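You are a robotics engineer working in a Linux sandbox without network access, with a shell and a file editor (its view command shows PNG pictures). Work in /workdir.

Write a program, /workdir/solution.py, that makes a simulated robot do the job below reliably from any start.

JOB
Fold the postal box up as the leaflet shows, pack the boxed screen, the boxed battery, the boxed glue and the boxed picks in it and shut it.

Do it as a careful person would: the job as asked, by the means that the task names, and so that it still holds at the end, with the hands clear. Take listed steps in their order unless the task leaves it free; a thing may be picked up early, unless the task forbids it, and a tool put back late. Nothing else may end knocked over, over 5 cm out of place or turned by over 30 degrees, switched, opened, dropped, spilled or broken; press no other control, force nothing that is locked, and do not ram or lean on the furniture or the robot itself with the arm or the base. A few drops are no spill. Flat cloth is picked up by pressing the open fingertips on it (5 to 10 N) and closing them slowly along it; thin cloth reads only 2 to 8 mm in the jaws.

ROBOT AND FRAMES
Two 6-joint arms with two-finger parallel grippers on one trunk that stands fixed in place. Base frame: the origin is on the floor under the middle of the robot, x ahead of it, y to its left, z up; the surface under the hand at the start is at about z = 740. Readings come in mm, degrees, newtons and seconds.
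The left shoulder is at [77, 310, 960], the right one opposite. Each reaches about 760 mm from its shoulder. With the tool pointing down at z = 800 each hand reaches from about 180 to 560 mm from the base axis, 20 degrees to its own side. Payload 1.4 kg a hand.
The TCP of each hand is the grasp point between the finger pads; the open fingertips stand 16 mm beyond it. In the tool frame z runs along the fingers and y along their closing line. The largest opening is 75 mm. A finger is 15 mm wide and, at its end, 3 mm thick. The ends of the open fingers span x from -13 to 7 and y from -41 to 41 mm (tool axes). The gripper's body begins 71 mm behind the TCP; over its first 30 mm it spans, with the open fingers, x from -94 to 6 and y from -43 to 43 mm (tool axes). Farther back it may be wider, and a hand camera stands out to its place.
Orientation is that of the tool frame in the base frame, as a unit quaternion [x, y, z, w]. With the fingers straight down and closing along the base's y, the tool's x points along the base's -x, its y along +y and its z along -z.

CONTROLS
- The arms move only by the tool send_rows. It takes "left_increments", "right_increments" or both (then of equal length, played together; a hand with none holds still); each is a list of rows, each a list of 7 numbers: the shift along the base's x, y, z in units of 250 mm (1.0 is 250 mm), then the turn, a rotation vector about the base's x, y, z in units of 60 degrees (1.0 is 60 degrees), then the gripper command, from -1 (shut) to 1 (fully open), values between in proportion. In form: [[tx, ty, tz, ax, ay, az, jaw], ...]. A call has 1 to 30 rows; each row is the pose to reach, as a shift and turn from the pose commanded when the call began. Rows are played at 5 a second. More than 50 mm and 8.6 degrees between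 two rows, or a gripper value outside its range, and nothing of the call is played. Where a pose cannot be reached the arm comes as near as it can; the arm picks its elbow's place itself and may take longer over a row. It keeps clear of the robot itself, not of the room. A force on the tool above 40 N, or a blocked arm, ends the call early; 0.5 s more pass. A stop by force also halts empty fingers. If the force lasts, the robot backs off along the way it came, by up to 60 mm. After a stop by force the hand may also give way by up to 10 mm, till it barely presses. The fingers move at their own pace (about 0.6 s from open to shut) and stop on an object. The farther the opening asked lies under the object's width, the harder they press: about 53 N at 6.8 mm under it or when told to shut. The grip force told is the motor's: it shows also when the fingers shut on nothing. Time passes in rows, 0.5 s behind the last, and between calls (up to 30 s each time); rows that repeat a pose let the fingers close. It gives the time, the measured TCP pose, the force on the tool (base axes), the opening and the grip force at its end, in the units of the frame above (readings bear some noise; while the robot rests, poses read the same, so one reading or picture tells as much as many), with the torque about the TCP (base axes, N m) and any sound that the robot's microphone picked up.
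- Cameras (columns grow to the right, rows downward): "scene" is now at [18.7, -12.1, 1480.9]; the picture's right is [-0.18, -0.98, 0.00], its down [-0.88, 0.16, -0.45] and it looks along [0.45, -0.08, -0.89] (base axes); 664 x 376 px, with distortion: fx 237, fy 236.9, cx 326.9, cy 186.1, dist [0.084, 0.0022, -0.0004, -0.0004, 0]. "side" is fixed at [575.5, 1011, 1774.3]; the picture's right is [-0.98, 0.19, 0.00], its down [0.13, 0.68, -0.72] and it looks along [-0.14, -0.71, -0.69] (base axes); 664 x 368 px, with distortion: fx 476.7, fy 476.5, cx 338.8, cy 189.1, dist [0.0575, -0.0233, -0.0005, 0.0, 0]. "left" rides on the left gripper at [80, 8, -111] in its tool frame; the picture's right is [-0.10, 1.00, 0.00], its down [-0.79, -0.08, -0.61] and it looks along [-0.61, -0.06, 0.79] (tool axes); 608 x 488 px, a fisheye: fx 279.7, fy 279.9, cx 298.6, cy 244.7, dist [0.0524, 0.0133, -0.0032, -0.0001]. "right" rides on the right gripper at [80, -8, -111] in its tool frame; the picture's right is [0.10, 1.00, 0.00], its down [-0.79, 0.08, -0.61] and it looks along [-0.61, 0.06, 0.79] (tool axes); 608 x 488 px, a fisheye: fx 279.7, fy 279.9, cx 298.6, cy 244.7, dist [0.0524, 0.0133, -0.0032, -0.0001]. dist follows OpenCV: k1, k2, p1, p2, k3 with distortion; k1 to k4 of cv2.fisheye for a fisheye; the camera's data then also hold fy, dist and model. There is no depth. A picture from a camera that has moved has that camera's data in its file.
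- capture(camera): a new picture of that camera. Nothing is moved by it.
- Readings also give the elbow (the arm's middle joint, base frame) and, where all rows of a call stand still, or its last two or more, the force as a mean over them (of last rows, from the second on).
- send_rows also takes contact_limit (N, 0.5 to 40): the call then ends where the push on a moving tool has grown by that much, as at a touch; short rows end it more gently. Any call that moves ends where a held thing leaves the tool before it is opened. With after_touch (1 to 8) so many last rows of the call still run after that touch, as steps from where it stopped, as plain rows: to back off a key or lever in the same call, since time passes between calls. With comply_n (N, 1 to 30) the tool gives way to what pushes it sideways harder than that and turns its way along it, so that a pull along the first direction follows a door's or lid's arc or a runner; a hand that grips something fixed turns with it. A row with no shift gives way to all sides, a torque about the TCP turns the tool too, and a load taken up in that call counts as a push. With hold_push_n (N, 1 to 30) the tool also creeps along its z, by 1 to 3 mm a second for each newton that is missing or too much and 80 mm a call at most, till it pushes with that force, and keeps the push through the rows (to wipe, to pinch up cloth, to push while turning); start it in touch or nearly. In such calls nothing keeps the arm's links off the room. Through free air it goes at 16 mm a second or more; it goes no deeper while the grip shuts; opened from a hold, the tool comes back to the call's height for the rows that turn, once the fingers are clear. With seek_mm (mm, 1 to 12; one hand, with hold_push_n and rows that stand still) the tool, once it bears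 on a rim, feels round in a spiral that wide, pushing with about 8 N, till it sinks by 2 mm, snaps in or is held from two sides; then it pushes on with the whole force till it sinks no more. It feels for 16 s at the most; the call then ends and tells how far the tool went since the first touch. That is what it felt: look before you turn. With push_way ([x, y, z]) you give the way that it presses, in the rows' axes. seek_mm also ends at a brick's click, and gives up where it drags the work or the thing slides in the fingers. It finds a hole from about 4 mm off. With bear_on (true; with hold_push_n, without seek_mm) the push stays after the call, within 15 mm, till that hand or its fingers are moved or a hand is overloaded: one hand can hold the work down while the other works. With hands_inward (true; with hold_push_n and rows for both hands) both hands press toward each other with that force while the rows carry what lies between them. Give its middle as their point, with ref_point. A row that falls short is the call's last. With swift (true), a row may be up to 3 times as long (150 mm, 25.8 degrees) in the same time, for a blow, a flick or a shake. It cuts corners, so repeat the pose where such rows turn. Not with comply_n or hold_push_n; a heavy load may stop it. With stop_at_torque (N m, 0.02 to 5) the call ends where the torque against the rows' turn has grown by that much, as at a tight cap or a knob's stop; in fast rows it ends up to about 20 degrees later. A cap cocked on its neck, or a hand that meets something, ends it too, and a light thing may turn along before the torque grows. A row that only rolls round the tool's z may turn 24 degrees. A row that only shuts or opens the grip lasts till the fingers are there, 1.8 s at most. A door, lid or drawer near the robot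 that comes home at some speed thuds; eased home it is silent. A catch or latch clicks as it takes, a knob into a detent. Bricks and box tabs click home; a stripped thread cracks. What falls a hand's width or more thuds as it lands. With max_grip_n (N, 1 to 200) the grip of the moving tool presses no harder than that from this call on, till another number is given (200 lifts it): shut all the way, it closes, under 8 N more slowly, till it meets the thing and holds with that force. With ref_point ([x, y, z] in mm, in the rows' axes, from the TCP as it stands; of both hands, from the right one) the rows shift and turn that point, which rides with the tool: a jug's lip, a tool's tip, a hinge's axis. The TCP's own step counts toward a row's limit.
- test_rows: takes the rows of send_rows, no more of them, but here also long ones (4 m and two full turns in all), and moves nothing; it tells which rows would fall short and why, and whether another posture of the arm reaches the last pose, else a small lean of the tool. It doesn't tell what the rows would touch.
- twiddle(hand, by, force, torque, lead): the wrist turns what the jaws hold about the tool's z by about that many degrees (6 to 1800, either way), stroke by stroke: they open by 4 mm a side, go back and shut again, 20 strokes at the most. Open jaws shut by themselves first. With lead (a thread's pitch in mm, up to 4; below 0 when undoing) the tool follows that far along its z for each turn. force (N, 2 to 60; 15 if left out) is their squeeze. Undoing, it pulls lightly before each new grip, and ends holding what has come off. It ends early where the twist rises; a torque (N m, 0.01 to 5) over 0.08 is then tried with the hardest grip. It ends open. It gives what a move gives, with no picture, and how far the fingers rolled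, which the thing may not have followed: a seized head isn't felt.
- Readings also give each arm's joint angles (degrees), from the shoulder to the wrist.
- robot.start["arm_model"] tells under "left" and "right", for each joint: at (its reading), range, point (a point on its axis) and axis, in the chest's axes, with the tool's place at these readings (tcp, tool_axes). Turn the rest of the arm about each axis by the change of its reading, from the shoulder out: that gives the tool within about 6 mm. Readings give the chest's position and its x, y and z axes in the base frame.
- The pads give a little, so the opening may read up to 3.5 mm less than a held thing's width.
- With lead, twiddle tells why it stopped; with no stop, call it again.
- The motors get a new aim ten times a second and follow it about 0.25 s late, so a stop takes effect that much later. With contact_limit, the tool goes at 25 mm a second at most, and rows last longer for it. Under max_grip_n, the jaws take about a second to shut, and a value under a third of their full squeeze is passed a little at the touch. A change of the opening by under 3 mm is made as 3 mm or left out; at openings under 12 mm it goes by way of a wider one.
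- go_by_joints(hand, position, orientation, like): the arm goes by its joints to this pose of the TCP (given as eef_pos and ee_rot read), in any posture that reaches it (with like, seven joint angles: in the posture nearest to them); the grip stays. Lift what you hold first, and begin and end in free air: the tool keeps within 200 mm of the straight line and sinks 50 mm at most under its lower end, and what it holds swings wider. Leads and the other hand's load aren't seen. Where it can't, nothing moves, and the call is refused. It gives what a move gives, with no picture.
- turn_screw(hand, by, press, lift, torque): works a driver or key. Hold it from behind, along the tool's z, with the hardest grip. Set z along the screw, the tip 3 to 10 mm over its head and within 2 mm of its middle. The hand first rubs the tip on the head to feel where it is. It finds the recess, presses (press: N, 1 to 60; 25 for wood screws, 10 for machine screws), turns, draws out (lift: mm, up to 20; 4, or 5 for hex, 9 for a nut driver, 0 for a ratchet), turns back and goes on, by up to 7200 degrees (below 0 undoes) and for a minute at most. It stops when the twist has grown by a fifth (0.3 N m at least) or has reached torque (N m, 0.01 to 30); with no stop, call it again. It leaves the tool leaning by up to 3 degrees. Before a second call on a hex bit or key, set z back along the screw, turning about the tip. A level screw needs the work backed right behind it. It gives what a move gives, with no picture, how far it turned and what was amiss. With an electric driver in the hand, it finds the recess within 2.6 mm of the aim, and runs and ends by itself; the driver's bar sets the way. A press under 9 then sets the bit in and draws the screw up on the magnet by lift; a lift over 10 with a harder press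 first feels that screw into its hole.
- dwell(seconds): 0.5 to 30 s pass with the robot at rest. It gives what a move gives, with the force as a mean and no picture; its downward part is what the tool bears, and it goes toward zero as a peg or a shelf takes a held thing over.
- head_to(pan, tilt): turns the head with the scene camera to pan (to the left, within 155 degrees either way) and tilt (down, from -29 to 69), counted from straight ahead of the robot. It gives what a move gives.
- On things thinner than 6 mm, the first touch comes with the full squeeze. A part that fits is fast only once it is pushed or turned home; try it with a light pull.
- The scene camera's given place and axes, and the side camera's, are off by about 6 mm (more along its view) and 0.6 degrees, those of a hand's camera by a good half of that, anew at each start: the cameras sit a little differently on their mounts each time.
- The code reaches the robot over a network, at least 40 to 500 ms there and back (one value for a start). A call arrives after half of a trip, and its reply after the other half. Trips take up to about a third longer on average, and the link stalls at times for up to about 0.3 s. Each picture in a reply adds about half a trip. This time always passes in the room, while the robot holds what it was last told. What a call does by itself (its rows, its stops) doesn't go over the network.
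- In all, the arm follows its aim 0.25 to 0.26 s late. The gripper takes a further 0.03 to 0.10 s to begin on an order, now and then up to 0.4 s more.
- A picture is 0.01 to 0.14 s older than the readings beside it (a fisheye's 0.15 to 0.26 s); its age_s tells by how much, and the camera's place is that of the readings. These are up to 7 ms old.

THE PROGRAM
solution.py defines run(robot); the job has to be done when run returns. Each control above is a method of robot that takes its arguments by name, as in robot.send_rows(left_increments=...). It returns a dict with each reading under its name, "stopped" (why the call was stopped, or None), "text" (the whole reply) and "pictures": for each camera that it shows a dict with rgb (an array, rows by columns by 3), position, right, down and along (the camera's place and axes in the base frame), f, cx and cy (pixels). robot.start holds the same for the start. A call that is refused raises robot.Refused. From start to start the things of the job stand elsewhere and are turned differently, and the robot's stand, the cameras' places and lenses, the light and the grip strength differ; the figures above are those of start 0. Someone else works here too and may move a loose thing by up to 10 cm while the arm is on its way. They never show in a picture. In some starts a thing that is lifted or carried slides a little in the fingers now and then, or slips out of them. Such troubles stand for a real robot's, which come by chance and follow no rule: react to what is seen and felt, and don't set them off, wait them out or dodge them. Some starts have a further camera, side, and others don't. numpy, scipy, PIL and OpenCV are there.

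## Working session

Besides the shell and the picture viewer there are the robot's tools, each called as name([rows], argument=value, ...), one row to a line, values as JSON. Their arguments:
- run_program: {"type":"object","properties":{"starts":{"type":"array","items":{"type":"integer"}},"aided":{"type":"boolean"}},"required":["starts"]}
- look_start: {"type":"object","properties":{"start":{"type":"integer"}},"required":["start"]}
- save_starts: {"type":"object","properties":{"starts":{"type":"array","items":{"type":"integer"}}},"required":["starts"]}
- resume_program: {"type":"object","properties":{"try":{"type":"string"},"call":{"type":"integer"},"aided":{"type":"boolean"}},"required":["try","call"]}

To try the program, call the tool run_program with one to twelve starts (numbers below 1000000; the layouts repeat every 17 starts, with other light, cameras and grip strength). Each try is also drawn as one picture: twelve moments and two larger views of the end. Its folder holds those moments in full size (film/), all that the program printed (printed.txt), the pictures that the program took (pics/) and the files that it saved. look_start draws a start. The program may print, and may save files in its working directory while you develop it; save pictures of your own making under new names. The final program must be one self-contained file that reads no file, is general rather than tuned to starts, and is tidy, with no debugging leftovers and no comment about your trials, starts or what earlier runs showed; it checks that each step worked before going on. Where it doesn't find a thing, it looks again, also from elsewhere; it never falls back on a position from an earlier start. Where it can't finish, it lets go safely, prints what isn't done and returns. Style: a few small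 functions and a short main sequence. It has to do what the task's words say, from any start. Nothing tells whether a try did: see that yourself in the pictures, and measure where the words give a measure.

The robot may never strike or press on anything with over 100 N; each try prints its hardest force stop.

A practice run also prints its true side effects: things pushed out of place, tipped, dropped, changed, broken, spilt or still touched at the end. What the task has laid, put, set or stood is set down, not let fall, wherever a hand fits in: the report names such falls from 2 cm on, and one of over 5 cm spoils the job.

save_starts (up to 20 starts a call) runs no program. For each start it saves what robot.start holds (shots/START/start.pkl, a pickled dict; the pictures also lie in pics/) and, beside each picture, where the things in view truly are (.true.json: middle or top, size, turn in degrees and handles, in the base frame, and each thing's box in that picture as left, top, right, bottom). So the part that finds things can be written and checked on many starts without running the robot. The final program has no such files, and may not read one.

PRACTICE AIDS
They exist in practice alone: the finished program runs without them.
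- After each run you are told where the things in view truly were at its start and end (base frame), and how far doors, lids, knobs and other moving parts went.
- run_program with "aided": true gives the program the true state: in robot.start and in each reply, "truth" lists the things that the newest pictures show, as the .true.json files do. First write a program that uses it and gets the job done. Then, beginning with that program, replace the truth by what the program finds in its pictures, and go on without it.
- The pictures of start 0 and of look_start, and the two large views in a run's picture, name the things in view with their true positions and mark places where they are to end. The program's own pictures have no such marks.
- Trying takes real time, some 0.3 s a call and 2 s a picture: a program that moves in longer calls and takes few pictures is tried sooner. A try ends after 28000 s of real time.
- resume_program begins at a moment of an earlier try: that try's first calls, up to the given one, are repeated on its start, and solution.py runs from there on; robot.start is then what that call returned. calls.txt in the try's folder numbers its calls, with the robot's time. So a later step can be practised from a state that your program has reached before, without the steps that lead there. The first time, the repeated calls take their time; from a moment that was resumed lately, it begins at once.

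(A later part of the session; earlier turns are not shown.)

run_program(starts=[3,0,9,16,12,5], aided=true)

```text
start 3: the program ran to its end; ended at 1315 s after 410 calls; force stops 0; side effects: none; picture: runs/054_start3/film.png
truly, at the start (base frame, mm): postal box middle [392.0, 3.0, 741.0], turned -178.0 degrees; boxed screen middle [368.0, 476.0, 749.0], turned -108.0 degrees; postal box inside top [392.0, 1.0, 743.0], turned -178.0 degrees; boxed battery middle [463.0, 255.0, 749.0], turned -101.0 degrees; boxed glue middle [468.0, -470.0, 750.0], turned 94.0 degrees; boxed picks middle [319.0, -384.0, 748.0], turned 47.0 degrees; postal box right back ear middle [270.0, -106.0, 741.0], turned to 0.0 degrees (shut 90.0, open 0.0); postal box right lid wing middle [283.0, -210.0, 741.0], turned to 0.0 degrees (shut 90.0, open 0.0); postal box back wall middle [395.0, -103.0, 741.0], turned to -0.0 degrees (shut 90.0, open 0.0); postal box lid middle [399.0, -203.0, 741.0], turned to 0.0 degrees (shut 90.0, open 0.0); postal box right side middle [266.0, -1.0, 741.0], turned to 0.0 degrees (shut 90.0, open 0.0); postal box lid flap middle [402.0, -299.0, 741.0], turned to 0.0 degrees (shut 90.0, open 0.0); postal box left lid wing middle [514.0, -202.0, 741.0], turned to 0.0 degrees (shut 90.0, open 0.0); postal box left back ear middle [521.0, -98.0, 741.0], turned to 0.0 degrees (shut 90.0, open 0.0); postal box right front ear middle [262.0, 106.0, 741.0], turned to -0.0 degrees (shut 90.0, open 0.0); postal box left side middle [517.0, 7.0, 741.0], turned to 0.0 degrees (shut 90.0, open 0.0)
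truly, at the end (base frame, mm): postal box middle [393.0, 5.0, 741.0], turned -178.0 degrees; boxed screen middle [416.0, -32.0, 752.0], turned -88.0 degrees; postal box inside top [393.0, 3.0, 743.0], turned -178.0 degrees; boxed battery middle [440.0, 35.0, 752.0], turned -88.0 degrees; boxed glue middle [325.0, -4.0, 753.0], turned -177.0 degrees; boxed picks middle [367.0, 33.0, 751.0], turned -178.0 degrees; postal box wall top middle [390.0, 84.0, 789.0], turned to 93.8 degrees (shut 90.0, open 0.0); postal box front wall middle [390.0, 87.0, 766.0], turned to 89.4 degrees (shut 90.0, open 0.0); postal box back wall middle [396.0, -78.0, 766.0], turned to 87.5 degrees (shut 90.0, open 0.0); postal box inner wall middle [390.0, 80.0, 765.0], turned to 85.4 degrees (shut 90.0, open 0.0); postal box lid flap middle [390.0, 75.0, 763.0], turned to 84.6 degrees (shut 90.0, open 0.0); postal box right front ear middle [318.0, 81.0, 766.0], turned to 89.6 degrees (shut 90.0, open 0.0); postal box right back ear middle [321.0, -76.0, 766.0], turned to 89.4 degrees (shut 90.0, open 0.0); postal box left front ear middle [462.0, 86.0, 766.0], turned to 89.6 degrees (shut 90.0, open 0.0); postal box left back ear middle [470.0, -71.0, 766.0], turned to 89.4 degrees (shut 90.0, open 0.0); postal box lid middle [393.0, -2.0, 786.0], turned to 94.9 degrees (shut 90.0, open 0.0)
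truly, parts that move: postal box right back ear turns from 90 (shut) to 0 (open) degrees: 0 at the start, -78.7 to 159.9 on the way, 89.4 at the end; postal box right lid wing turns from 90 (shut) to 0 (open) degrees: 0 at the start, 0 to 160.5 on the way, 87.8 at the end; postal box back wall turns from 90 (shut) to 0 (open) degrees: -0 at the start, -0.2 to 90.5 on the way, 87.5 at the end; postal box lid turns from 90 (shut) to 0 (open) degrees: 0 at the start, -0.8 to 94.9 on the way, 94.9 at the end; postal box right side turns from 90 (shut) to 0 (open) degrees: 0 at the start, 0 to 161.2 on the way, 89.8 at the end; postal box lid flap turns from 90 (shut) to 0 (open) degrees: 0 at the start, 0 to 113.5 on the way, 84.6 at the end; postal box left lid wing turns from 90 (shut) to 0 (open) degrees: 0 at the start, 0 to 164.1 on the way, 87.9 at the end; postal box left back ear turns from 90 (shut) to 0 (open) degrees: 0 at the start, -39.6 to 154.8 on the way, 89.4 at the end

start 0: the program ran to its end; ended at 212 s after 91 calls; force stops 0; side effects: kit box is still touched; picture: runs/054_start0/film.png
truly, at the start (base frame, mm): postal box middle [357.0, -19.0, 741.0], turned 159.0 degrees; boxed screen middle [412.0, 383.0, 749.0], turned 175.0 degrees; postal box inside top [356.0, -21.0, 743.0], turned 159.0 degrees; boxed battery middle [551.0, 289.0, 749.0], turned 83.0 degrees; boxed glue middle [295.0, -407.0, 750.0], turned -146.0 degrees; boxed picks middle [566.0, -443.0, 748.0], turned -77.0 degrees; postal box back wall middle [320.0, -118.0, 741.0], turned to -0.0 degrees (shut 90.0, open 0.0); postal box lid middle [284.0, -212.0, 741.0], turned to -0.0 degrees (shut 90.0, open 0.0); postal box right lid wing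 middle [175.0, -175.0, 741.0], turned to 0.0 degrees (shut 90.0, open 0.0); postal box right back ear middle [203.0, -74.0, 741.0], turned to 0.0 degrees (shut 90.0, open 0.0); postal box left lid wing middle [391.0, -256.0, 741.0], turned to 0.0 degrees (shut 90.0, open 0.0); postal box left back ear middle [437.0, -162.0, 741.0], turned to 0.0 degrees (shut 90.0, open 0.0); postal box lid flap middle [250.0, -302.0, 741.0], turned to 0.0 degrees (shut 90.0, open 0.0); postal box right side middle [239.0, 25.0, 741.0], turned to 0.0 degrees (shut 90.0, open 0.0); postal box left side middle [475.0, -64.0, 741.0], turned to 0.0 degrees (shut 90.0, open 0.0); postal box front wall middle [394.0, 80.0, 741.0], turned to -0.0 degrees (shut 90.0, open 0.0)
truly, at the end (base frame, mm): postal box middle [381.0, -11.0, 741.0], turned 171.0 degrees; boxed screen middle [412.0, 383.0, 749.0], turned 175.0 degrees; postal box inside top [380.0, -12.0, 743.0], turned 171.0 degrees; boxed battery middle [551.0, 289.0, 749.0], turned 83.0 degrees; boxed glue middle [349.0, -467.0, 750.0], turned -90.0 degrees; boxed picks middle [566.0, -443.0, 748.0], turned -77.0 degrees; postal box back wall middle [364.0, -115.0, 741.0], turned to 0.0 degrees (shut 90.0, open 0.0); postal box right back ear middle [240.0, -95.0, 742.0], turned to 0.0 degrees (shut 90.0, open 0.0); postal box right side middle [257.0, 9.0, 742.0], turned to 0.0 degrees (shut 90.0, open 0.0); postal box lid middle [349.0, -214.0, 741.0], turned to -0.0 degrees (shut 90.0, open 0.0); postal box right lid wing middle [234.0, -200.0, 742.0], turned to 0.1 degrees (shut 90.0, open 0.0); postal box left back ear middle [487.0, -134.0, 750.0], turned to 0.0 degrees (shut 90.0, open 0.0); postal box left side middle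 [503.0, -30.0, 750.0], turned to 21.5 degrees (shut 90.0, open 0.0); postal box front wall middle [397.0, 94.0, 742.0], turned to 0.1 degrees (shut 90.0, open 0.0); postal box right front ear middle [273.0, 115.0, 742.0], turned to 0.0 degrees (shut 90.0, open 0.0); postal box inner wall middle [405.0, 147.0, 742.0], turned to -0.0 degrees (shut 90.0, open 0.0)
truly, parts that move: postal box back wall turns from 90 (shut) to 0 (open) degrees: -0 at the start, -0 to -0 on the way, 0 at the end; postal box lid turns from 90 (shut) to 0 (open) degrees: -0 at the start, -0 to -0 on the way, -0 at the end; postal box right lid wing turns from 90 (shut) to 0 (open) degrees: 0 at the start, 0 to 0.1 on the way, 0.1 at the end; postal box right back ear turns from 90 (shut) to 0 (open) degrees: 0 at the start, 0 to 0 on the way, 0 at the end; postal box left lid wing turns from 90 (shut) to 0 (open) degrees: 0 at the start, 0 to 0.1 on the way, 0.1 at the end; postal box left back ear turns from 90 (shut) to 0 (open) degrees: 0 at the start, 0 to 0 on the way, 0 at the end; postal box lid flap turns from 90 (shut) to 0 (open) degrees: 0 at the start, 0 to 0 on the way, 0 at the end; postal box right side turns from 90 (shut) to 0 (open) degrees: 0 at the start, 0 to 0 on the way, 0 at the end

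start 9: the program ran to its end; ended at 449 s after 165 calls; force stops 0; side effects: kit box is still touched; picture: runs/054_start9/film.png
truly, at the start (base frame, mm): postal box middle [461.0, 23.0, 741.0], turned -1.0 degrees; boxed screen middle [655.0, 452.0, 749.0], turned -89.0 degrees; postal box inside top [461.0, 24.0, 743.0], turned -1.0 degrees; boxed battery middle [692.0, 341.0, 749.0], turned 148.0 degrees; boxed glue middle [408.0, -342.0, 750.0], turned -176.0 degrees; boxed picks middle [537.0, -264.0, 748.0], turned 23.0 degrees; postal box left front ear middle [335.0, -84.0, 741.0], turned to -0.0 degrees (shut 90.0, open 0.0); postal box left side middle [335.0, 24.0, 741.0], turned to 0.0 degrees (shut 90.0, open 0.0); postal box front wall middle [460.0, -83.0, 741.0], turned to -0.0 degrees (shut 90.0, open 0.0); postal box wall top middle [460.0, -111.0, 741.0], turned to -0.0 degrees (shut 90.0, open 0.0); postal box inner wall middle [460.0, -137.0, 741.0], turned to -0.0 degrees (shut 90.0, open 0.0); postal box lid flap middle [464.0, 325.0, 741.0], turned to 0.0 degrees (shut 90.0, open 0.0); postal box left back ear middle [337.0, 129.0, 741.0], turned to 0.0 degrees (shut 90.0, open 0.0); postal box left lid wing middle [348.0, 233.0, 741.0], turned to 0.0 degrees (shut 90.0, open 0.0); postal box back wall middle [462.0, 128.0, 741.0], turned to -0.0 degrees (shut 90.0, open 0.0); postal box lid middle [463.0, 229.0, 741.0], turned to 0.0 degrees (shut 90.0, open 0.0)
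truly, at the end (base frame, mm): postal box middle [405.0, 10.0, 741.0], turned 1.0 degrees; boxed screen middle [655.0, 452.0, 749.0], turned -89.0 degrees; postal box inside top [405.0, 12.0, 743.0], turned 1.0 degrees; boxed battery middle [692.0, 341.0, 749.0], turned 148.0 degrees; boxed glue middle [408.0, -342.0, 750.0], turned -176.0 degrees; boxed picks middle [537.0, -264.0, 748.0], turned 23.0 degrees; postal box back wall middle [402.0, 116.0, 742.0], turned to 0.0 degrees (shut 90.0, open 0.0); postal box left back ear middle [277.0, 113.0, 742.0], turned to 0.2 degrees (shut 90.0, open 0.0); postal box left front ear middle [281.0, -100.0, 742.0], turned to 1.0 degrees (shut 90.0, open 0.0); postal box left side middle [279.0, 8.0, 742.0], turned to 0.0 degrees (shut 90.0, open 0.0); postal box lid middle [400.0, 217.0, 742.0], turned to -0.0 degrees (shut 90.0, open 0.0); postal box left lid wing middle [285.0, 217.0, 742.0], turned to 0.1 degrees (shut 90.0, open 0.0); postal box right back ear middle [528.0, 118.0, 742.0], turned to 0.6 degrees (shut 90.0, open 0.0); postal box right side middle [530.0, 13.0, 742.0], turned to 0.0 degrees (shut 90.0, open 0.0); postal box front wall middle [407.0, -95.0, 742.0], turned to 0.0 degrees (shut 90.0, open 0.0); postal box wall top middle [407.0, -123.0, 742.0], turned to -0.0 degrees (shut 90.0, open 0.0)
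truly, parts that move: postal box left front ear turns from 90 (shut) to 0 (open) degrees: -0 at the start, -0 to 1.1 on the way, 1 at the end; postal box left side turns from 90 (shut) to 0 (open) degrees: 0 at the start, -4.3 to 0.3 on the way, 0 at the end; postal box front wall turns from 90 (shut) to 0 (open) degrees: -0 at the start, -0 to 0.3 on the way, 0 at the end; postal box wall top turns from 90 (shut) to 0 (open) degrees: -0 at the start, -0 to -0 on the way, -0 at the end; postal box inner wall turns from 90 (shut) to 0 (open) degrees: -0 at the start, -0 to -0 on the way, -0 at the end; postal box lid flap turns from 90 (shut) to 0 (open) degrees: 0 at the start, 0 to 0.1 on the way, 0.1 at the end; postal box left back ear turns from 90 (shut) to 0 (open) degrees: 0 at the start, 0 to 0.2 on the way, 0.2 at the end; postal box left lid wing turns from 90 (shut) to 0 (open) degrees: 0 at the start, 0 to 0.1 on the way, 0.1 at the end

start 16: the program ran to its end; ended at 707 s after 239 calls; force stops 1, the hardest at 42 N; side effects: kit box is still touched; kit box front is still touched; kit box roll is still touched; kit box inner is still touched; picture: runs/054_start16/film.png
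truly, at the start (base frame, mm): postal box middle [445.0, -3.0, 741.0], turned -20.0 degrees; boxed screen middle [515.0, 375.0, 749.0], turned 102.0 degrees; postal box inside top [446.0, -2.0, 743.0], turned -20.0 degrees; boxed battery middle [722.0, 469.0, 749.0], turned -60.0 degrees; boxed glue middle [470.0, -289.0, 750.0], turned 41.0 degrees; boxed picks middle [595.0, -281.0, 748.0], turned 111.0 degrees; postal box left front ear middle [291.0, -62.0, 741.0], turned to -0.0 degrees (shut 90.0, open 0.0); postal box front wall middle [410.0, -103.0, 741.0], turned to -0.0 degrees (shut 90.0, open 0.0); postal box wall top middle [400.0, -129.0, 741.0], turned to -0.0 degrees (shut 90.0, open 0.0); postal box inner wall middle [391.0, -154.0, 741.0], turned to -0.0 degrees (shut 90.0, open 0.0); postal box left side middle [327.0, 39.0, 741.0], turned to 0.0 degrees (shut 90.0, open 0.0); postal box left back ear middle [363.0, 138.0, 741.0], turned to 0.0 degrees (shut 90.0, open 0.0); postal box right front ear middle [527.0, -147.0, 741.0], turned to -0.0 degrees (shut 90.0, open 0.0); postal box left lid wing middle [408.0, 233.0, 741.0], turned to 0.0 degrees (shut 90.0, open 0.0); postal box back wall middle [481.0, 96.0, 741.0], turned to -0.0 degrees (shut 90.0, open 0.0); postal box right side middle [564.0, -46.0, 741.0], turned to 0.0 degrees (shut 90.0, open 0.0)
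truly, at the end (base frame, mm): postal box middle [386.0, -16.0, 741.0], turned -9.0 degrees; boxed screen middle [351.0, 481.0, 749.0], turned 91.0 degrees; postal box inside top [386.0, -14.0, 743.0], turned -9.0 degrees; boxed battery middle [722.0, 469.0, 749.0], turned -60.0 degrees; boxed glue middle [349.0, -312.0, 750.0], turned 90.0 degrees; boxed picks middle [595.0, -281.0, 748.0], turned 111.0 degrees; postal box wall top middle [380.0, -56.0, 770.0], turned to 61.2 degrees (shut 90.0, open 0.0); postal box front wall middle [377.0, -78.0, 757.0], turned to 141.0 degrees (shut 90.0, open 0.0); postal box inner wall middle [384.0, -32.0, 759.0], turned to 2.0 degrees (shut 90.0, open 0.0); postal box back wall middle [402.0, 89.0, 741.0], turned to -0.0 degrees (shut 90.0, open 0.0); postal box left side middle [262.0, 3.0, 741.0], turned to -0.1 degrees (shut 90.0, open 0.0); postal box left back ear middle [274.0, 83.0, 768.0], turned to 84.6 degrees (shut 90.0, open 0.0); postal box left front ear middle [251.0, -71.0, 770.0], turned to 97.0 degrees (shut 90.0, open 0.0); postal box right side middle [510.0, -35.0, 741.0], turned to -0.0 degrees (shut 90.0, open 0.0); postal box right front ear middle [494.0, -141.0, 742.0], turned to 0.0 degrees (shut 90.0, open 0.0); postal box right back ear middle [526.0, 69.0, 742.0], turned to 0.1 degrees (shut 90.0, open 0.0)
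truly, parts that move: postal box left front ear turns from 90 (shut) to 0 (open) degrees: -0 at the start, -78.9 to 165.5 on the way, 97 at the end; postal box front wall turns from 90 (shut) to 0 (open) degrees: -0 at the start, -1.3 to 141.6 on the way, 141 at the end; postal box wall top turns from 90 (shut) to 0 (open) degrees: -0 at the start, -0 to 81.5 on the way, 61.2 at the end; postal box inner wall turns from 90 (shut) to 0 (open) degrees: -0 at the start, -2.1 to 25.2 on the way, 2 at the end; postal box left side turns from 90 (shut) to 0 (open) degrees: 0 at the start, -0.1 to 161.6 on the way, -0.1 at the end; postal box left back ear turns from 90 (shut) to 0 (open) degrees: 0 at the start, -78.9 to 159.6 on the way, 84.6 at the end; postal box right front ear turns from 90 (shut) to 0 (open) degrees: -0 at the start, -0 to -0 on the way, 0 at the end; postal box left lid wing turns from 90 (shut) to 0 (open) degrees: 0 at the start, 0 to 0.1 on the way, 0.1 at the end

start 12: the program ran to its end; ended at 514 s after 192 calls; force stops 1, the hardest at 47 N; side effects: kit box is still touched; kit box left back ear is still touched; picture: runs/054_start12/film.png
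truly, at the start (base frame, mm): postal box middle [336.0, -44.0, 741.0], turned 9.0 degrees; boxed screen middle [345.0, 428.0, 749.0], turned -141.0 degrees; postal box inside top [335.0, -42.0, 743.0], turned 9.0 degrees; boxed battery middle [476.0, 326.0, 749.0], turned -171.0 degrees; boxed glue middle [322.0, -499.0, 750.0], turned -29.0 degrees; boxed picks middle [293.0, -303.0, 748.0], turned -59.0 degrees; postal box inner wall middle [361.0, -202.0, 741.0], turned to -0.0 degrees (shut 90.0, open 0.0); postal box wall top middle [357.0, -175.0, 741.0], turned to -0.0 degrees (shut 90.0, open 0.0); postal box front wall middle [353.0, -148.0, 741.0], turned to -0.0 degrees (shut 90.0, open 0.0); postal box left front ear middle [229.0, -170.0, 741.0], turned to -0.0 degrees (shut 90.0, open 0.0); postal box right front ear middle [477.0, -130.0, 741.0], turned to -0.0 degrees (shut 90.0, open 0.0); postal box left side middle [211.0, -64.0, 741.0], turned to 0.0 degrees (shut 90.0, open 0.0); postal box right side middle [460.0, -24.0, 741.0], turned to 0.0 degrees (shut 90.0, open 0.0); postal box lid flap middle [287.0, 254.0, 741.0], turned to 0.0 degrees (shut 90.0, open 0.0); postal box back wall middle [319.0, 61.0, 741.0], turned to -0.0 degrees (shut 90.0, open 0.0); postal box left back ear middle [195.0, 40.0, 741.0], turned to 0.0 degrees (shut 90.0, open 0.0)
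truly, at the end (base frame, mm): postal box middle [372.0, -9.0, 741.0], turned 0.0 degrees; boxed screen middle [360.0, 478.0, 749.0], turned -91.0 degrees; postal box inside top [372.0, -7.0, 743.0], turned 0.0 degrees; boxed battery middle [485.0, 478.0, 749.0], turned 90.0 degrees; boxed glue middle [322.0, -499.0, 750.0], turned -29.0 degrees; boxed picks middle [323.0, -328.0, 748.0], turned -90.0 degrees; postal box front wall middle [372.0, -114.0, 742.0], turned to 0.4 degrees (shut 90.0, open 0.0); postal box left back ear middle [248.0, 89.0, 763.0], turned to -43.6 degrees (shut 90.0, open 0.0); postal box left front ear middle [296.0, -90.0, 769.0], turned to 84.3 degrees (shut 90.0, open 0.0); postal box wall top middle [372.0, -142.0, 742.0], turned to -0.0 degrees (shut 90.0, open 0.0); postal box inner wall middle [373.0, -169.0, 742.0], turned to -0.0 degrees (shut 90.0, open 0.0); postal box right front ear middle [445.0, -90.0, 766.0], turned to 83.0 degrees (shut 90.0, open 0.0); postal box left side middle [267.0, -9.0, 765.0], turned to 82.7 degrees (shut 90.0, open 0.0); postal box left lid wing middle [255.0, 200.0, 742.0], turned to 0.1 degrees (shut 90.0, open 0.0); postal box right side middle [474.0, -8.0, 766.0], turned to 89.1 degrees (shut 90.0, open 0.0); postal box back wall middle [371.0, 97.0, 742.0], turned to 0.1 degrees (shut 90.0, open 0.0)
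truly, parts that move: postal box inner wall turns from 90 (shut) to 0 (open) degrees: -0 at the start, -0 to -0 on the way, -0 at the end; postal box wall top turns from 90 (shut) to 0 (open) degrees: -0 at the start, -0 to -0 on the way, -0 at the end; postal box front wall turns from 90 (shut) to 0 (open) degrees: -0 at the start, -0 to 0.4 on the way, 0.4 at the end; postal box left front ear turns from 90 (shut) to 0 (open) degrees: -0 at the start, -78.9 to 159.5 on the way, 84.3 at the end; postal box right front ear turns from 90 (shut) to 0 (open) degrees: -0 at the start, -78.9 to 155.8 on the way, 83 at the end; postal box left side turns from 90 (shut) to 0 (open) degrees: 0 at the start, 0 to 161.7 on the way, 82.7 at the end; postal box right side turns from 90 (shut) to 0 (open) degrees: 0 at the start, 0 to 161.4 on the way, 89.1 at the end; postal box lid flap turns from 90 (shut) to 0 (open) degrees: 0 at the start, 0 to 0 on the way, 0 at the end

start 5: the program ran to its end; ended at 831 s after 283 calls; force stops 0; side effects: kit box lid is still touched; picture: runs/054_start5/film.png
truly, at the start (base frame, mm): postal box middle [404.0, 89.0, 741.0], turned 147.0 degrees; boxed screen middle [415.0, 417.0, 749.0], turned -104.0 degrees; postal box inside top [403.0, 87.0, 743.0], turned 147.0 degrees; boxed battery middle [586.0, 399.0, 749.0], turned -174.0 degrees; boxed glue middle [600.0, -415.0, 750.0], turned 67.0 degrees; boxed picks middle [363.0, -335.0, 748.0], turned -120.0 degrees; postal box lid middle [293.0, -85.0, 741.0], turned to -0.0 degrees (shut 90.0, open 0.0); postal box right side middle [298.0, 156.0, 741.0], turned to 0.0 degrees (shut 90.0, open 0.0); postal box left lid wing middle [388.0, -150.0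, 741.0], turned to 0.0 degrees (shut 90.0, open 0.0); postal box lid flap middle [241.0, -166.0, 741.0], turned to 0.0 degrees (shut 90.0, open 0.0); postal box right back ear middle [241.0, 68.0, 741.0], turned to 0.0 degrees (shut 90.0, open 0.0); postal box back wall middle [347.0, 0.0, 741.0], turned to -0.0 degrees (shut 90.0, open 0.0); postal box right front ear middle [356.0, 247.0, 741.0], turned to -0.0 degrees (shut 90.0, open 0.0); postal box left back ear middle [453.0, -68.0, 741.0], turned to 0.0 degrees (shut 90.0, open 0.0); postal box right lid wing middle [194.0, -25.0, 741.0], turned to 0.0 degrees (shut 90.0, open 0.0); postal box front wall middle [461.0, 178.0, 741.0], turned to -0.0 degrees (shut 90.0, open 0.0)
truly, at the end (base frame, mm): postal box middle [395.0, 17.0, 745.0], turned 169.0 degrees; boxed screen middle [415.0, 417.0, 749.0], turned -104.0 degrees; postal box inside top [395.0, 15.0, 747.0], turned 169.0 degrees; boxed battery middle [586.0, 399.0, 749.0], turned -174.0 degrees; boxed glue middle [600.0, -415.0, 750.0], turned 67.0 degrees; boxed picks middle [335.0, -462.0, 748.0], turned -89.0 degrees; postal box right lid wing middle [242.0, -167.0, 742.0], turned to 0.3 degrees (shut 90.0, open 0.0); postal box lid middle [356.0, -186.0, 741.0], turned to -0.0 degrees (shut 90.0, open 0.0); postal box right back ear middle [252.0, -63.0, 742.0], turned to 2.5 degrees (shut 90.0, open 0.0); postal box lid flap middle [338.0, -279.0, 748.0], turned to 18.7 degrees (shut 90.0, open 0.0); postal box back wall middle [375.0, -87.0, 742.0], turned to 2.6 degrees (shut 90.0, open 0.0); postal box inner wall middle [413.0, 111.0, 826.0], turned to 2.6 degrees (shut 90.0, open 0.0); postal box wall top middle [413.0, 109.0, 799.0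], turned to 8.2 degrees (shut 90.0, open 0.0); postal box left lid wing middle [452.0, -207.0, 760.0], turned to 84.5 degrees (shut 90.0, open 0.0); postal box right side middle [272.0, 41.0, 745.0], turned to 0.0 degrees (shut 90.0, open 0.0); postal box front wall middle [412.0, 103.0, 772.0], turned to 72.9 degrees (shut 90.0, open 0.0)
truly, parts that move: postal box lid turns from 90 (shut) to 0 (open) degrees: -0 at the start, -0.9 to 14.4 on the way, -0 at the end; postal box right side turns from 90 (shut) to 0 (open) degrees: 0 at the start, 0 to 0 on the way, 0 at the end; postal box left lid wing turns from 90 (shut) to 0 (open) degrees: 0 at the start, 0 to 158.3 on the way, 84.5 at the end; postal box lid flap turns from 90 (shut) to 0 (open) degrees: 0 at the start, 0 to 41.6 on the way, 18.7 at the end; postal box right back ear turns from 90 (shut) to 0 (open) degrees: 0 at the start, 0 to 2.8 on the way, 2.5 at the end; postal box back wall turns from 90 (shut) to 0 (open) degrees: -0 at the start, -0 to 91.4 on the way, 2.6 at the end; postal box right front ear turns from 90 (shut) to 0 (open) degrees: -0 at the start, -0 to -0 on the way, 0 at the end; postal box left back ear turns from 90 (shut) to 0 (open) degrees: 0 at the start, 0 to 2.8 on the way, 1.3 at the end
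```

```bash
cd /workdir/dev; for d in $(ls /workdir/runs | grep ^054); do W=210 ./lg $d | grep -v 'scan \|checkpoint' | tail -32; done
```

```text
054_start0
[43] close glue miss 0.4 [ 298.8 -404.4  740.   124.1] | [295.0, -407.0, 750.0] -56.0 t0
[46] grip glue w 23.2 err [-0.7  0.7 -0.6] lean 0.0
[49] put glue w 23.2 err [-0.4  0.6 -0.3] [-1.6  0.3  0.7]
[51] close glue miss 0.4 [ 350.7 -462.8  740.   179.5] | [349.0, -467.0, 750.0] 0.0 t0
[55] look [356.5 -15.6 739.5] -20.3 q0.89 | 357,-19,741 159 t0 | 
[63] look [378.   -0.2 740.4] -4.6 q0.15 | 377,-11,742 169 t0 | 
[70] look [376.2  -2.5 740.6] -6.2 q0.26 | 379,-11,742 170 t0 | 
[88] look [381.6  -8.  741. ] -8.5 q0.93 | 381,-11,742 171 t0 | FS 17/22
  File "solution.py", line 1580, in main
    stage()
  File "solution.py", line 1565, in <lambda>
    ('far', lambda: job.raise_side('far ')),
                    ~~~~~~~~~~~~~~^^^^^^^^
  File "solution.py", line 934, in raise_side
    self.push_over(arm, name, out * 101.3 - 35 * Y, 48.7, R, last)
  File "solution.py", line 920, in push_over
    self.travel(arm, step(first, False, 8), 70)
  File "solution.py", line 842, in travel
    self.rig.travel(arm, self.way(arm, [to])[0], height, **options)
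  File "solution.py", line 275, in travel
    self.follow({arm: way + [to] * exact}, **options)
  File "solution.py", line 263, in follow
    stopped = self.move(ways, **options)
  File "solution.py", line 254, in move
    stopped = self.play({arm: t[k:k + size] for arm, t in tracks.items()}, options)
  File "solution.py", line 1512, in play
    c, m = arm_cloud(a, *(a.motor_pose(*tracks[a][k][:2]) if a in tracks else a.aim), a.opening); cl.append(c)
                          ~~~~~~~~~~~~^^^^^^^^^^^^^^^^^^^
  File "solution.py", line 193, in motor_pose
    raise Halt(f'the {self.hand} hand cannot reach {np.round(p)}')
<run_path>.Halt: the left hand cannot reach [504.   4. 751.]
[69] put battery w 51.5 err [ 0.   0.2 -1. ] [-2.5 -0.5  0.7]
[71] close battery miss 0.5 [493.5 481.4 740.  181. ] | [485.0, 478.0, 749.0] 0.0 t0
[75] look [341.7 -44.2 740.2] 9.6 q0.95 | 336,-44,741 9 t0 | 
[83] look [372.8 -10.3 739.5] 1.8 q0.97 | 366,-9,742 2 t0 | 
[90] look [376.8  -4.8 739.6] 1.0 q0.94 | 371,-5,742 1 t0 | 
[107] look [385.2  -4.2 740.9] 1.4 q0.99 | 378,-4,742 1 t0 | FS 9/13
[118] look [384.3  -4.9 740.2] 1.2 q0.99 | 377,-5,742 1 t0 | FS 79/79 FFE -14/-13 FBE -13
[129] look [383.7  -4.6 740.3] 1.3 q0.97 | 377,-5,742 1 t0 | FS 89/90 FFE -42/-40 FBE -39
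[141] look [379.4  -6.3 740.1] 0.6 q0.98 | 372,-6,742 0 t0 | NS 17/17 FS 90/90 FFE -40/-40 FBE -41
[152] look [379.6  -6.5 740.2] 0.6 q0.87 | 372,-7,742 0 t0 | NS 80/80 NFE -28/-27 NBE -50 FS 90/90 FFE -40/-40 FBE -41
[162] look [380.   -6.6 739.5] 0.7 q0.88 | 372,-8,742 0 t0 | NS 88/89 NFE -41/-40 NBE -50 FS 90/90 FFE -41/-40 FBE -40
[182] look [378.4  -9.2 739.8] 0.4 q0.86 | 372,-9,742 0 t0 | NS 88/89 NFE 84/84 NBE -52 FS 90/90 FFE 83/83 FBE -41
   [192] TIGHT hands 143 platform 17 joints 3
   [192] stopped: stopped in row 18 (left hand): the force on the tool passed its limit at 47 N (the readings are from after the stop); the commanded pose is now the measured one
   [192] stops so far 1, the hardest at 47 N
   [192] stopped in row 18 (left hand) the force on the tool passed its limit at 47 N (the readings are from after the stop); the commanded pose is now the measured one
  File "solution.py", line 1580, in main
    stage()
  File "solution.py", line 1568, in <lambda>
    ('bears', lambda: (job.fold_ears(B, F, 'back ear'), job.clear(B))),
                       ~~~~~~~~~~~~~^^^^^^^^^^^^^^^^^^
  File "solution.py", line 980, in fold_ears
    self.turn_ear(arm, side, which)
  File "solution.py", line 966, in turn_ear
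    self.travel(arm, step(first, 60, turned, self.box.angles[wall]), 80)
  File "solution.py", line 842, in travel
    self.rig.travel(arm, self.way(arm, [to])[0], height, **options)
  File "solution.py", line 275, in travel
    self.follow({arm: way + [to] * exact}, **options)
  File "solution.py", line 265, in follow
    raise (Slipped if 'left the tool' in stopped else Halt)(stopped)
<run_path>.Halt: stopped in row 18 (left hand): the force on the tool passed its limit at 47 N (the readings are from after the stop); the commanded pose is now the measured one
[55] close screen miss 0.4 [528.6 372.6 740.   11.2] | [515.0, 375.0, 749.0] 12.0 t0
[58] grip screen w 57.8 err [ 0.4 -0.3 -1. ] lean 6.0
[61] put screen w 57.8 err [-0.4 -0.4 -0.6] [ 0.6 -0.4 -0.3]
[63] close screen miss 0.4 [366.2 480.2 740.  180.3] | [351.0, 481.0, 749.0] 1.0 t0
   [64] TIGHT hands 613 platform 123 joints 2
[67] look [452.4  -5.7 740.5] -20.8 q0.94 | 445,-3,741 -20 t0 | 
[75] look [390.   -8.2 739.8] -5.3 q0.16 | 394,-11,742 -11 t0 | 
[82] look [398.6 -11.5 739.8] -10.6 q0.87 | 393,-10,742 -10 t0 | 
[100] look [398.  -11.9 740.5] -9.0 q1.01 | 390,-8,742 -8 t0 | 
[111] look [397.  -13.7 740.3] -9.4 q0.92 | 389,-9,742 -8 t0 | FS 48/0 FFE -4/0 FBE -11
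[122] look [396.7 -15.  740.4] -9.4 q0.91 | 388,-11,741 -8 t0 | FS 49/0 FFE -5/0 FBE -13
[133] look [396.4 -16.1 740.2] -9.7 q0.90 | 388,-11,742 -8 t0 | FS 49/0 FFE -6 FBE -16
[145] look [395.4 -15.6 740.3] -9.3 q0.90 | 388,-11,742 -8 t0 | NS 20/20 FS 48/0 FFE -2 FBE -13
[156] look [396.1 -14.7 740.2] -9.2 q0.89 | 388,-12,742 -8 t0 | NS 77/77 NFE -10/-8 NBE -50 FS 48/0 FFE -2 FBE -16
[166] look [396.  -16.8 739.3] -9.2 q0.88 | 388,-12,742 -8 t0 | NS 87/88 NFE -39/-39 NBE -50 FS 47/0 FFE -2 FBE -15
[186] look [393.7 -14.6 740.2] -9.2 q0.72 | 388,-14,742 -8 t0 | NS 88/89 NFE 85/84 NBE -48 FS 51 FFE 30/0 FBE -15
[206] look [394.4 -14.3 740.3] -9.1 q0.73 | 388,-12,742 -8 t0 | NS 88/89 NFE 85/84 NBE 84/85 FS 56/0 FFE 30 FBE 30/0
[219] look [392.2 -17.4 740.6] -9.3 q0.90 | 387,-18,742 -8 t0 | top 12/3 inner 0/7 NS 89/89 NFE 84/84 NBE 86 FS 67 FFE 30/0 FBE 29
   [239] stopped: stopped in row 14 (right hand): the force on the tool passed its limit at 42 N (the readings are from after the stop); the commanded pose is now the measured one
   [239] stops so far 1, the hardest at 42 N
   [239] stopped in row 14 (right hand) the force on the tool passed its limit at 42 N (the readings are from after the stop); the commanded pose is now the measured one
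  File "solution.py", line 1580, in main
    stage()
  File "solution.py", line 1088, in fold_front
    self.roll_front()
  File "solution.py", line 1014, in roll_front
    self.go(arm, *[Step(vec(u, -77, 10), tool(0), 0, vec(0, pull, -push)) for pull in (3, -6, 10, 0)], step=4, max_grip_n=push)
  File "solution.py", line 832, in go
    self.rig.follow({arm: self.way(arm, steps)}, **options)
  File "solution.py", line 265, in follow
    raise (Slipped if 'left the tool' in stopped else Halt)(stopped)
<run_path>.Halt: stopped in row 14 (right hand): the force on the tool passed its limit at 42 N (the readings are from after the stop); the commanded pose is now the measured one
[292] look [388.6   8.6 739.9] 2.3 q0.96 | 392,4,741 -178 t0 | front 91/89 top 94/94 inner 85/85 back 4/5 lid 0/-1 flap 22/20 NS 91 NFE 90 NBE 81/86 NW 16/17 FS 90 FFE 90 FBE 82/85 FW 88/89
[304] look [388.    9.  740.5] 2.5 q0.80 | 392,4,741 -178 t0 | front 91/89 top 94/94 inner 85/85 back 4/5 flap 23/20 NS 90 NFE 90 NBE 81/86 NW 111/86 FS 90 FFE 90 FBE 82/85 FW 88/89
[316] look [385.5   9.5 740.7] 2.8 q0.73 | 392,4,741 -178 t0 | front 90/89 top 94/94 inner 85/85 back 4/5 lid 0/-1 flap 25/24 NS 89 NFE 90 NBE 83/86 NW 110/86 FS 90 FFE 90 FBE 81/85 FW 88/89
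[327] look [386.7   8.9 741.3] 2.6 q0.89 | 392,4,741 -178 t0 | front 90/89 top 94/94 inner 85/85 back 4/6 flap 51/51 NS 89 NFE 90 NBE 83/86 NW 99/86 FS 90 FFE 90 FBE 81/85 FW 89/89
[340] look [386.8   7.1 739.3] 2.7 q0.92 | 392,4,741 -178 t0 | front 87/89 top 94/94 inner 85/85 back 36 lid 8/5 flap 50/51 NS 89/90 NFE 90/90 NBE 85 NW 99 FS 89/90 FFE 90/90 FBE 85/86 FW 87
[343] close screen miss 0.4 [358.4 481.1 740.  162.8] | [368.0, 476.0, 749.0] -18.0 t0
[346] grip screen w 57.8 err [-0.7 -0.7  0.5] lean 0.0
[348] look [386.7   5.8 739.4] 2.6 q0.78 | 392,4,741 -178 t0 | front 86/89 top 94/94 inner 85/85 back 36/38 lid 8/5 flap 51/51 NS 89 NFE 90 NBE 86/86 NW 99 FS 90/90 FFE 90 FBE 85/86 FW 87/89
[348] held at [412.3 -30.3 819.4] screen miss 0.9 [413.9 -30.1 819.4   2. ] | [416.0, -34.0, 828.0] 2.0 t3
[351] put screen w 57.8 err [-0.3  0.3 -0.6] [1.6 0.  3.8]
[353] close screen miss 0.4 [411.1 -30.9 743.    2.2] | [415.0, -34.0, 752.0] 2.0 t0
[356] close battery miss 0.7 [341.5 331.2 740.    1.2] | [350.0, 326.0, 749.0] 0.0 t0
[359] grip battery w 51.7 err [-0.3 -0.1 -0. ] lean 0.0
[361] look [386.7   6.6 739.5] 2.6 q0.99 | 392,4,741 -178 t0 | front 87/89 top 94/94 inner 85/85 back 39/38 lid 5 flap 51/51 NS 87/90 NFE 90/90 NBE 86 NW 99 FS 89/90 FFE 90/90 FBE 86/85 FW 89
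[361] held at [435.9  35.4 819.2] battery miss 0.7 [436.3  36.4 819.2   2.3] | [442.0, 31.0, 828.0] 1.0 t1
[364] put battery w 51.7 err [-0.3  0.7 -0.1] [ 1.2 -0.9  3.5]
[366] close battery miss 0.5 [434.9  36.7 743.    2. ] | [439.0, 33.0, 752.0] 1.0 t0
[369] close glue miss 0.4 [ 470.9 -463.3  740.     4.3] | [468.0, -470.0, 750.0] 4.0 t0
[372] grip glue w 23.4 err [ 0.  -0.6  0.5] lean 0.0
[374] look [388.    7.2 739.8] 2.4 q0.91 | 392,4,741 -178 t0 | front 88/89 top 94/94 inner 85/85 back 40/38 lid 4 flap 51 NS 88/90 NFE 90/90 NBE 86/86 NW 99/86 FS 89 FFE 90/90 FBE 84/85 FW 89
[374] held at [319.2  -2.3 818.7] glue miss 0.4 [318.3  -3.7 818.7  92.7] | [323.0, -6.0, 828.0] -88.0 t1
[377] put glue w 23.4 err [-0.   0.7  0.5] [-0.8 -0.8  4.6]
[379] close glue miss 1.2 [321.3   2.8 743.   95.3] | [324.0, -4.0, 753.0] -88.0 t0
[382] close picks miss 0.5 [ 329.7 -464.9  740.   180.7] | [327.0, -470.0, 748.0] -1.0 t0
[385] grip picks w 44.2 err [-1.   0.7  0.2] lean 0.0
[387] look [388.3   6.4 739.9] 2.4 q0.87 | 392,4,741 -178 t0 | front 89/89 top 94/94 inner 85/85 back 42/38 lid 4 flap 51 NS 89/90 NFE 90/90 NBE 86/86 NW 99 FS 89/90 FFE 90/90 FBE 86/85 FW 89
[387] held at [360.2  33.7 819.8] picks miss 0.5 [359.3  34.5 819.8  93.1] | [364.0, 30.0, 829.0] -88.0 t1
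[390] put picks w 44.2 err [-0.3 -0.1 -0.9] [-2.2 -1.2  1.4]
[392] close picks miss 0.5 [361.6  36.5 743.   93. ] | [366.0, 32.0, 751.0] -88.0 t0
[401] look [385.1   6.  740.8] 2.4 q0.94 | 392,4,741 -178 t0 | front 88/89 top 94/94 inner 85 back 93/90 lid 52/54 flap 50/51 NS 89/90 NFE 90 NBE 86/90 NW 99/88 FS 89 FFE 90 FBE 86/90 FW 89/89
[409] look [386.3   8.9 740.8] 2.8 q0.95 | 393,5,741 -178 t0 | front 88/89 top 94/94 inner 85/85 back 87 lid 94/95 flap 85/85 NS 93 NFE 90/90 NBE 86 NW 99/88 FS 93/90 FFE 90/90 FBE 86 FW 89/88
DONE 1315.0
   [230] TIGHT hands 490 platform 18 joints 29
   [231] TIGHT hands 503 platform 18 joints 29
   [232] TIGHT hands 431 platform 17 joints 30
   [234] TIGHT hands 494 platform 18 joints 29
   [235] TIGHT hands 501 platform 18 joints 29
   [236] TIGHT hands 383 platform 17 joints 30
[240] look [398.6  12.8 739.9] -11.6 q0.44 | 395,18,742 169 t0 | front 83/73 top 94/8 inner 85/3 flap 8/16 NS 88 NFE 90 NBE 10/0 FS 84 FFE 90 FBE 7/0
[257] look [399.2  11.8 740.2] -11.8 q0.58 | 394,18,741 169 t0 | front 79/73 top 94/8 inner 85/3 back 3/4 flap 10/19 NS 87 NFE 90 NBE 8/0 FS 71 FFE 88
[269] look [401.2  10.7 740.1] -12.3 q0.65 | 395,17,741 169 t0 | front 79/73 top 94/8 inner 85/3 back 3/4 lid 0/-1 flap 13/19 NS 87 NFE 90 NBE 7/1 FS 71 FFE 88 FBE 1/1 FW 7/24
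[281] look [403.2  10.6 740.2] -12.5 q0.72 | 395,17,741 169 t0 | front 79/73 top 94/8 inner 85/3 back 3/4 flap 17/19 NS 91 NFE 90 NBE 10/1 FS 57 FFE 88 FBE -4/1 FW 85/84
   [283] TIGHT hands 388 platform 7 joints 19
   [283] right hand out of reach, approached as far as the arm can row 9 (row 9: the arm would meet the robot's body; short by 9.0 mm and 2.0 degrees)
  File "solution.py", line 1580, in main
    stage()
  File "solution.py", line 1572, in <lambda>
    ('nwing', lambda: job.fold_tuck('near wing', vec(-97, 225, 0), tool(-90, 15, -90), 160)),
                      ~~~~~~~~~~~~~^^^^^^^^^^^^^^^^^^^^^^^^^^^^^^^^^^^^^^^^^^^^^^^^^^^^^^^^
  File "solution.py", line 945, in fold_tuck
    self.pinch_up(arm, at - 13 * out + CARD * Z, out, 54, R, ((19, 14), (33, 10)))
  File "solution.py", line 892, in pinch_up
    self.go(arm, landed, step(flat, span, span, -22 * Z), step=8)
  File "solution.py", line 832, in go
    self.rig.follow({arm: self.way(arm, steps)}, **options)
  File "solution.py", line 263, in follow
    stopped = self.move(ways, **options)
  File "solution.py", line 254, in move
    stopped = self.play({arm: t[k:k + size] for arm, t in tracks.items()}, options)
  File "solution.py", line 1518, in play
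    return _play(self, tracks, options)
  File "solution.py", line 289, in play
    raise Halt('an arm is in the way of the robot itself')
<run_path>.Halt: an arm is in the way of the robot itself
   [122] TIGHT hands 218 platform 16 joints 51
[124] look [381.3  10.1 740.1] -5.7 q0.20 | 406,14,742 1 t0 | NS 6/-1 NFE 0/1 FS 63 FFE -13 FBE -12
[135] look [379.8  10.7 740. ] -5.7 q0.25 | 406,14,742 1 t0 | NS 82/0 NFE -40/1 NBE -50 FS 64 FFE -12 FBE -12
[145] look [379.1  10.9 740. ] -5.5 q0.21 | 406,13,742 1 t0 | NS 82/0 NFE -24/1 NBE -50 FS 64 FFE -12 FBE -12
[155] look [378.8   9.4 740. ] -5.8 q0.23 | 405,12,742 1 t0 | NS 81/-0 NFE -42/1 NBE -50 FS 65 FFE -12 FBE -11
   [165] TIGHT hands 135 platform 17 joints 3
   [165] stopped: stopped in row 14 (right hand): the arm was blocked (arm near the robot's body); the commanded pose is now the measured one
   [165] right hand out of reach, approached as far as the arm can row 14 (row 14: the arm would meet the robot's body; short by 12.0 mm and 7.0 degrees)
   [165] stops so far 1
   [165] stopped in row 14 (right hand) the arm was blocked (arm near the robot's body); the commanded pose is now the measured one
  File "solution.py", line 1580, in main
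    stage()
  File "solution.py", line 1567, in <lambda>
    ('fears', lambda: job.fold_ears(F, B, 'front ear')),
                      ~~~~~~~~~~~~~^^^^^^^^^^^^^^^^^^^
  File "solution.py", line 980, in fold_ears
    self.turn_ear(arm, side, which)
  File "solution.py", line 966, in turn_ear
    self.travel(arm, step(first, 60, turned, self.box.angles[wall]), 80)
  File "solution.py", line 842, in travel
    self.rig.travel(arm, self.way(arm, [to])[0], height, **options)
  File "solution.py", line 275, in travel
    self.follow({arm: way + [to] * exact}, **options)
  File "solution.py", line 263, in follow
    stopped = self.move(ways, **options)
  File "solution.py", line 254, in move
    stopped = self.play({arm: t[k:k + size] for arm, t in tracks.items()}, options)
  File "solution.py", line 1518, in play
    return _play(self, tracks, options)
  File "solution.py", line 289, in play
    raise Halt('an arm is in the way of the robot itself')
<run_path>.Halt: an arm is in the way of the robot itself
```

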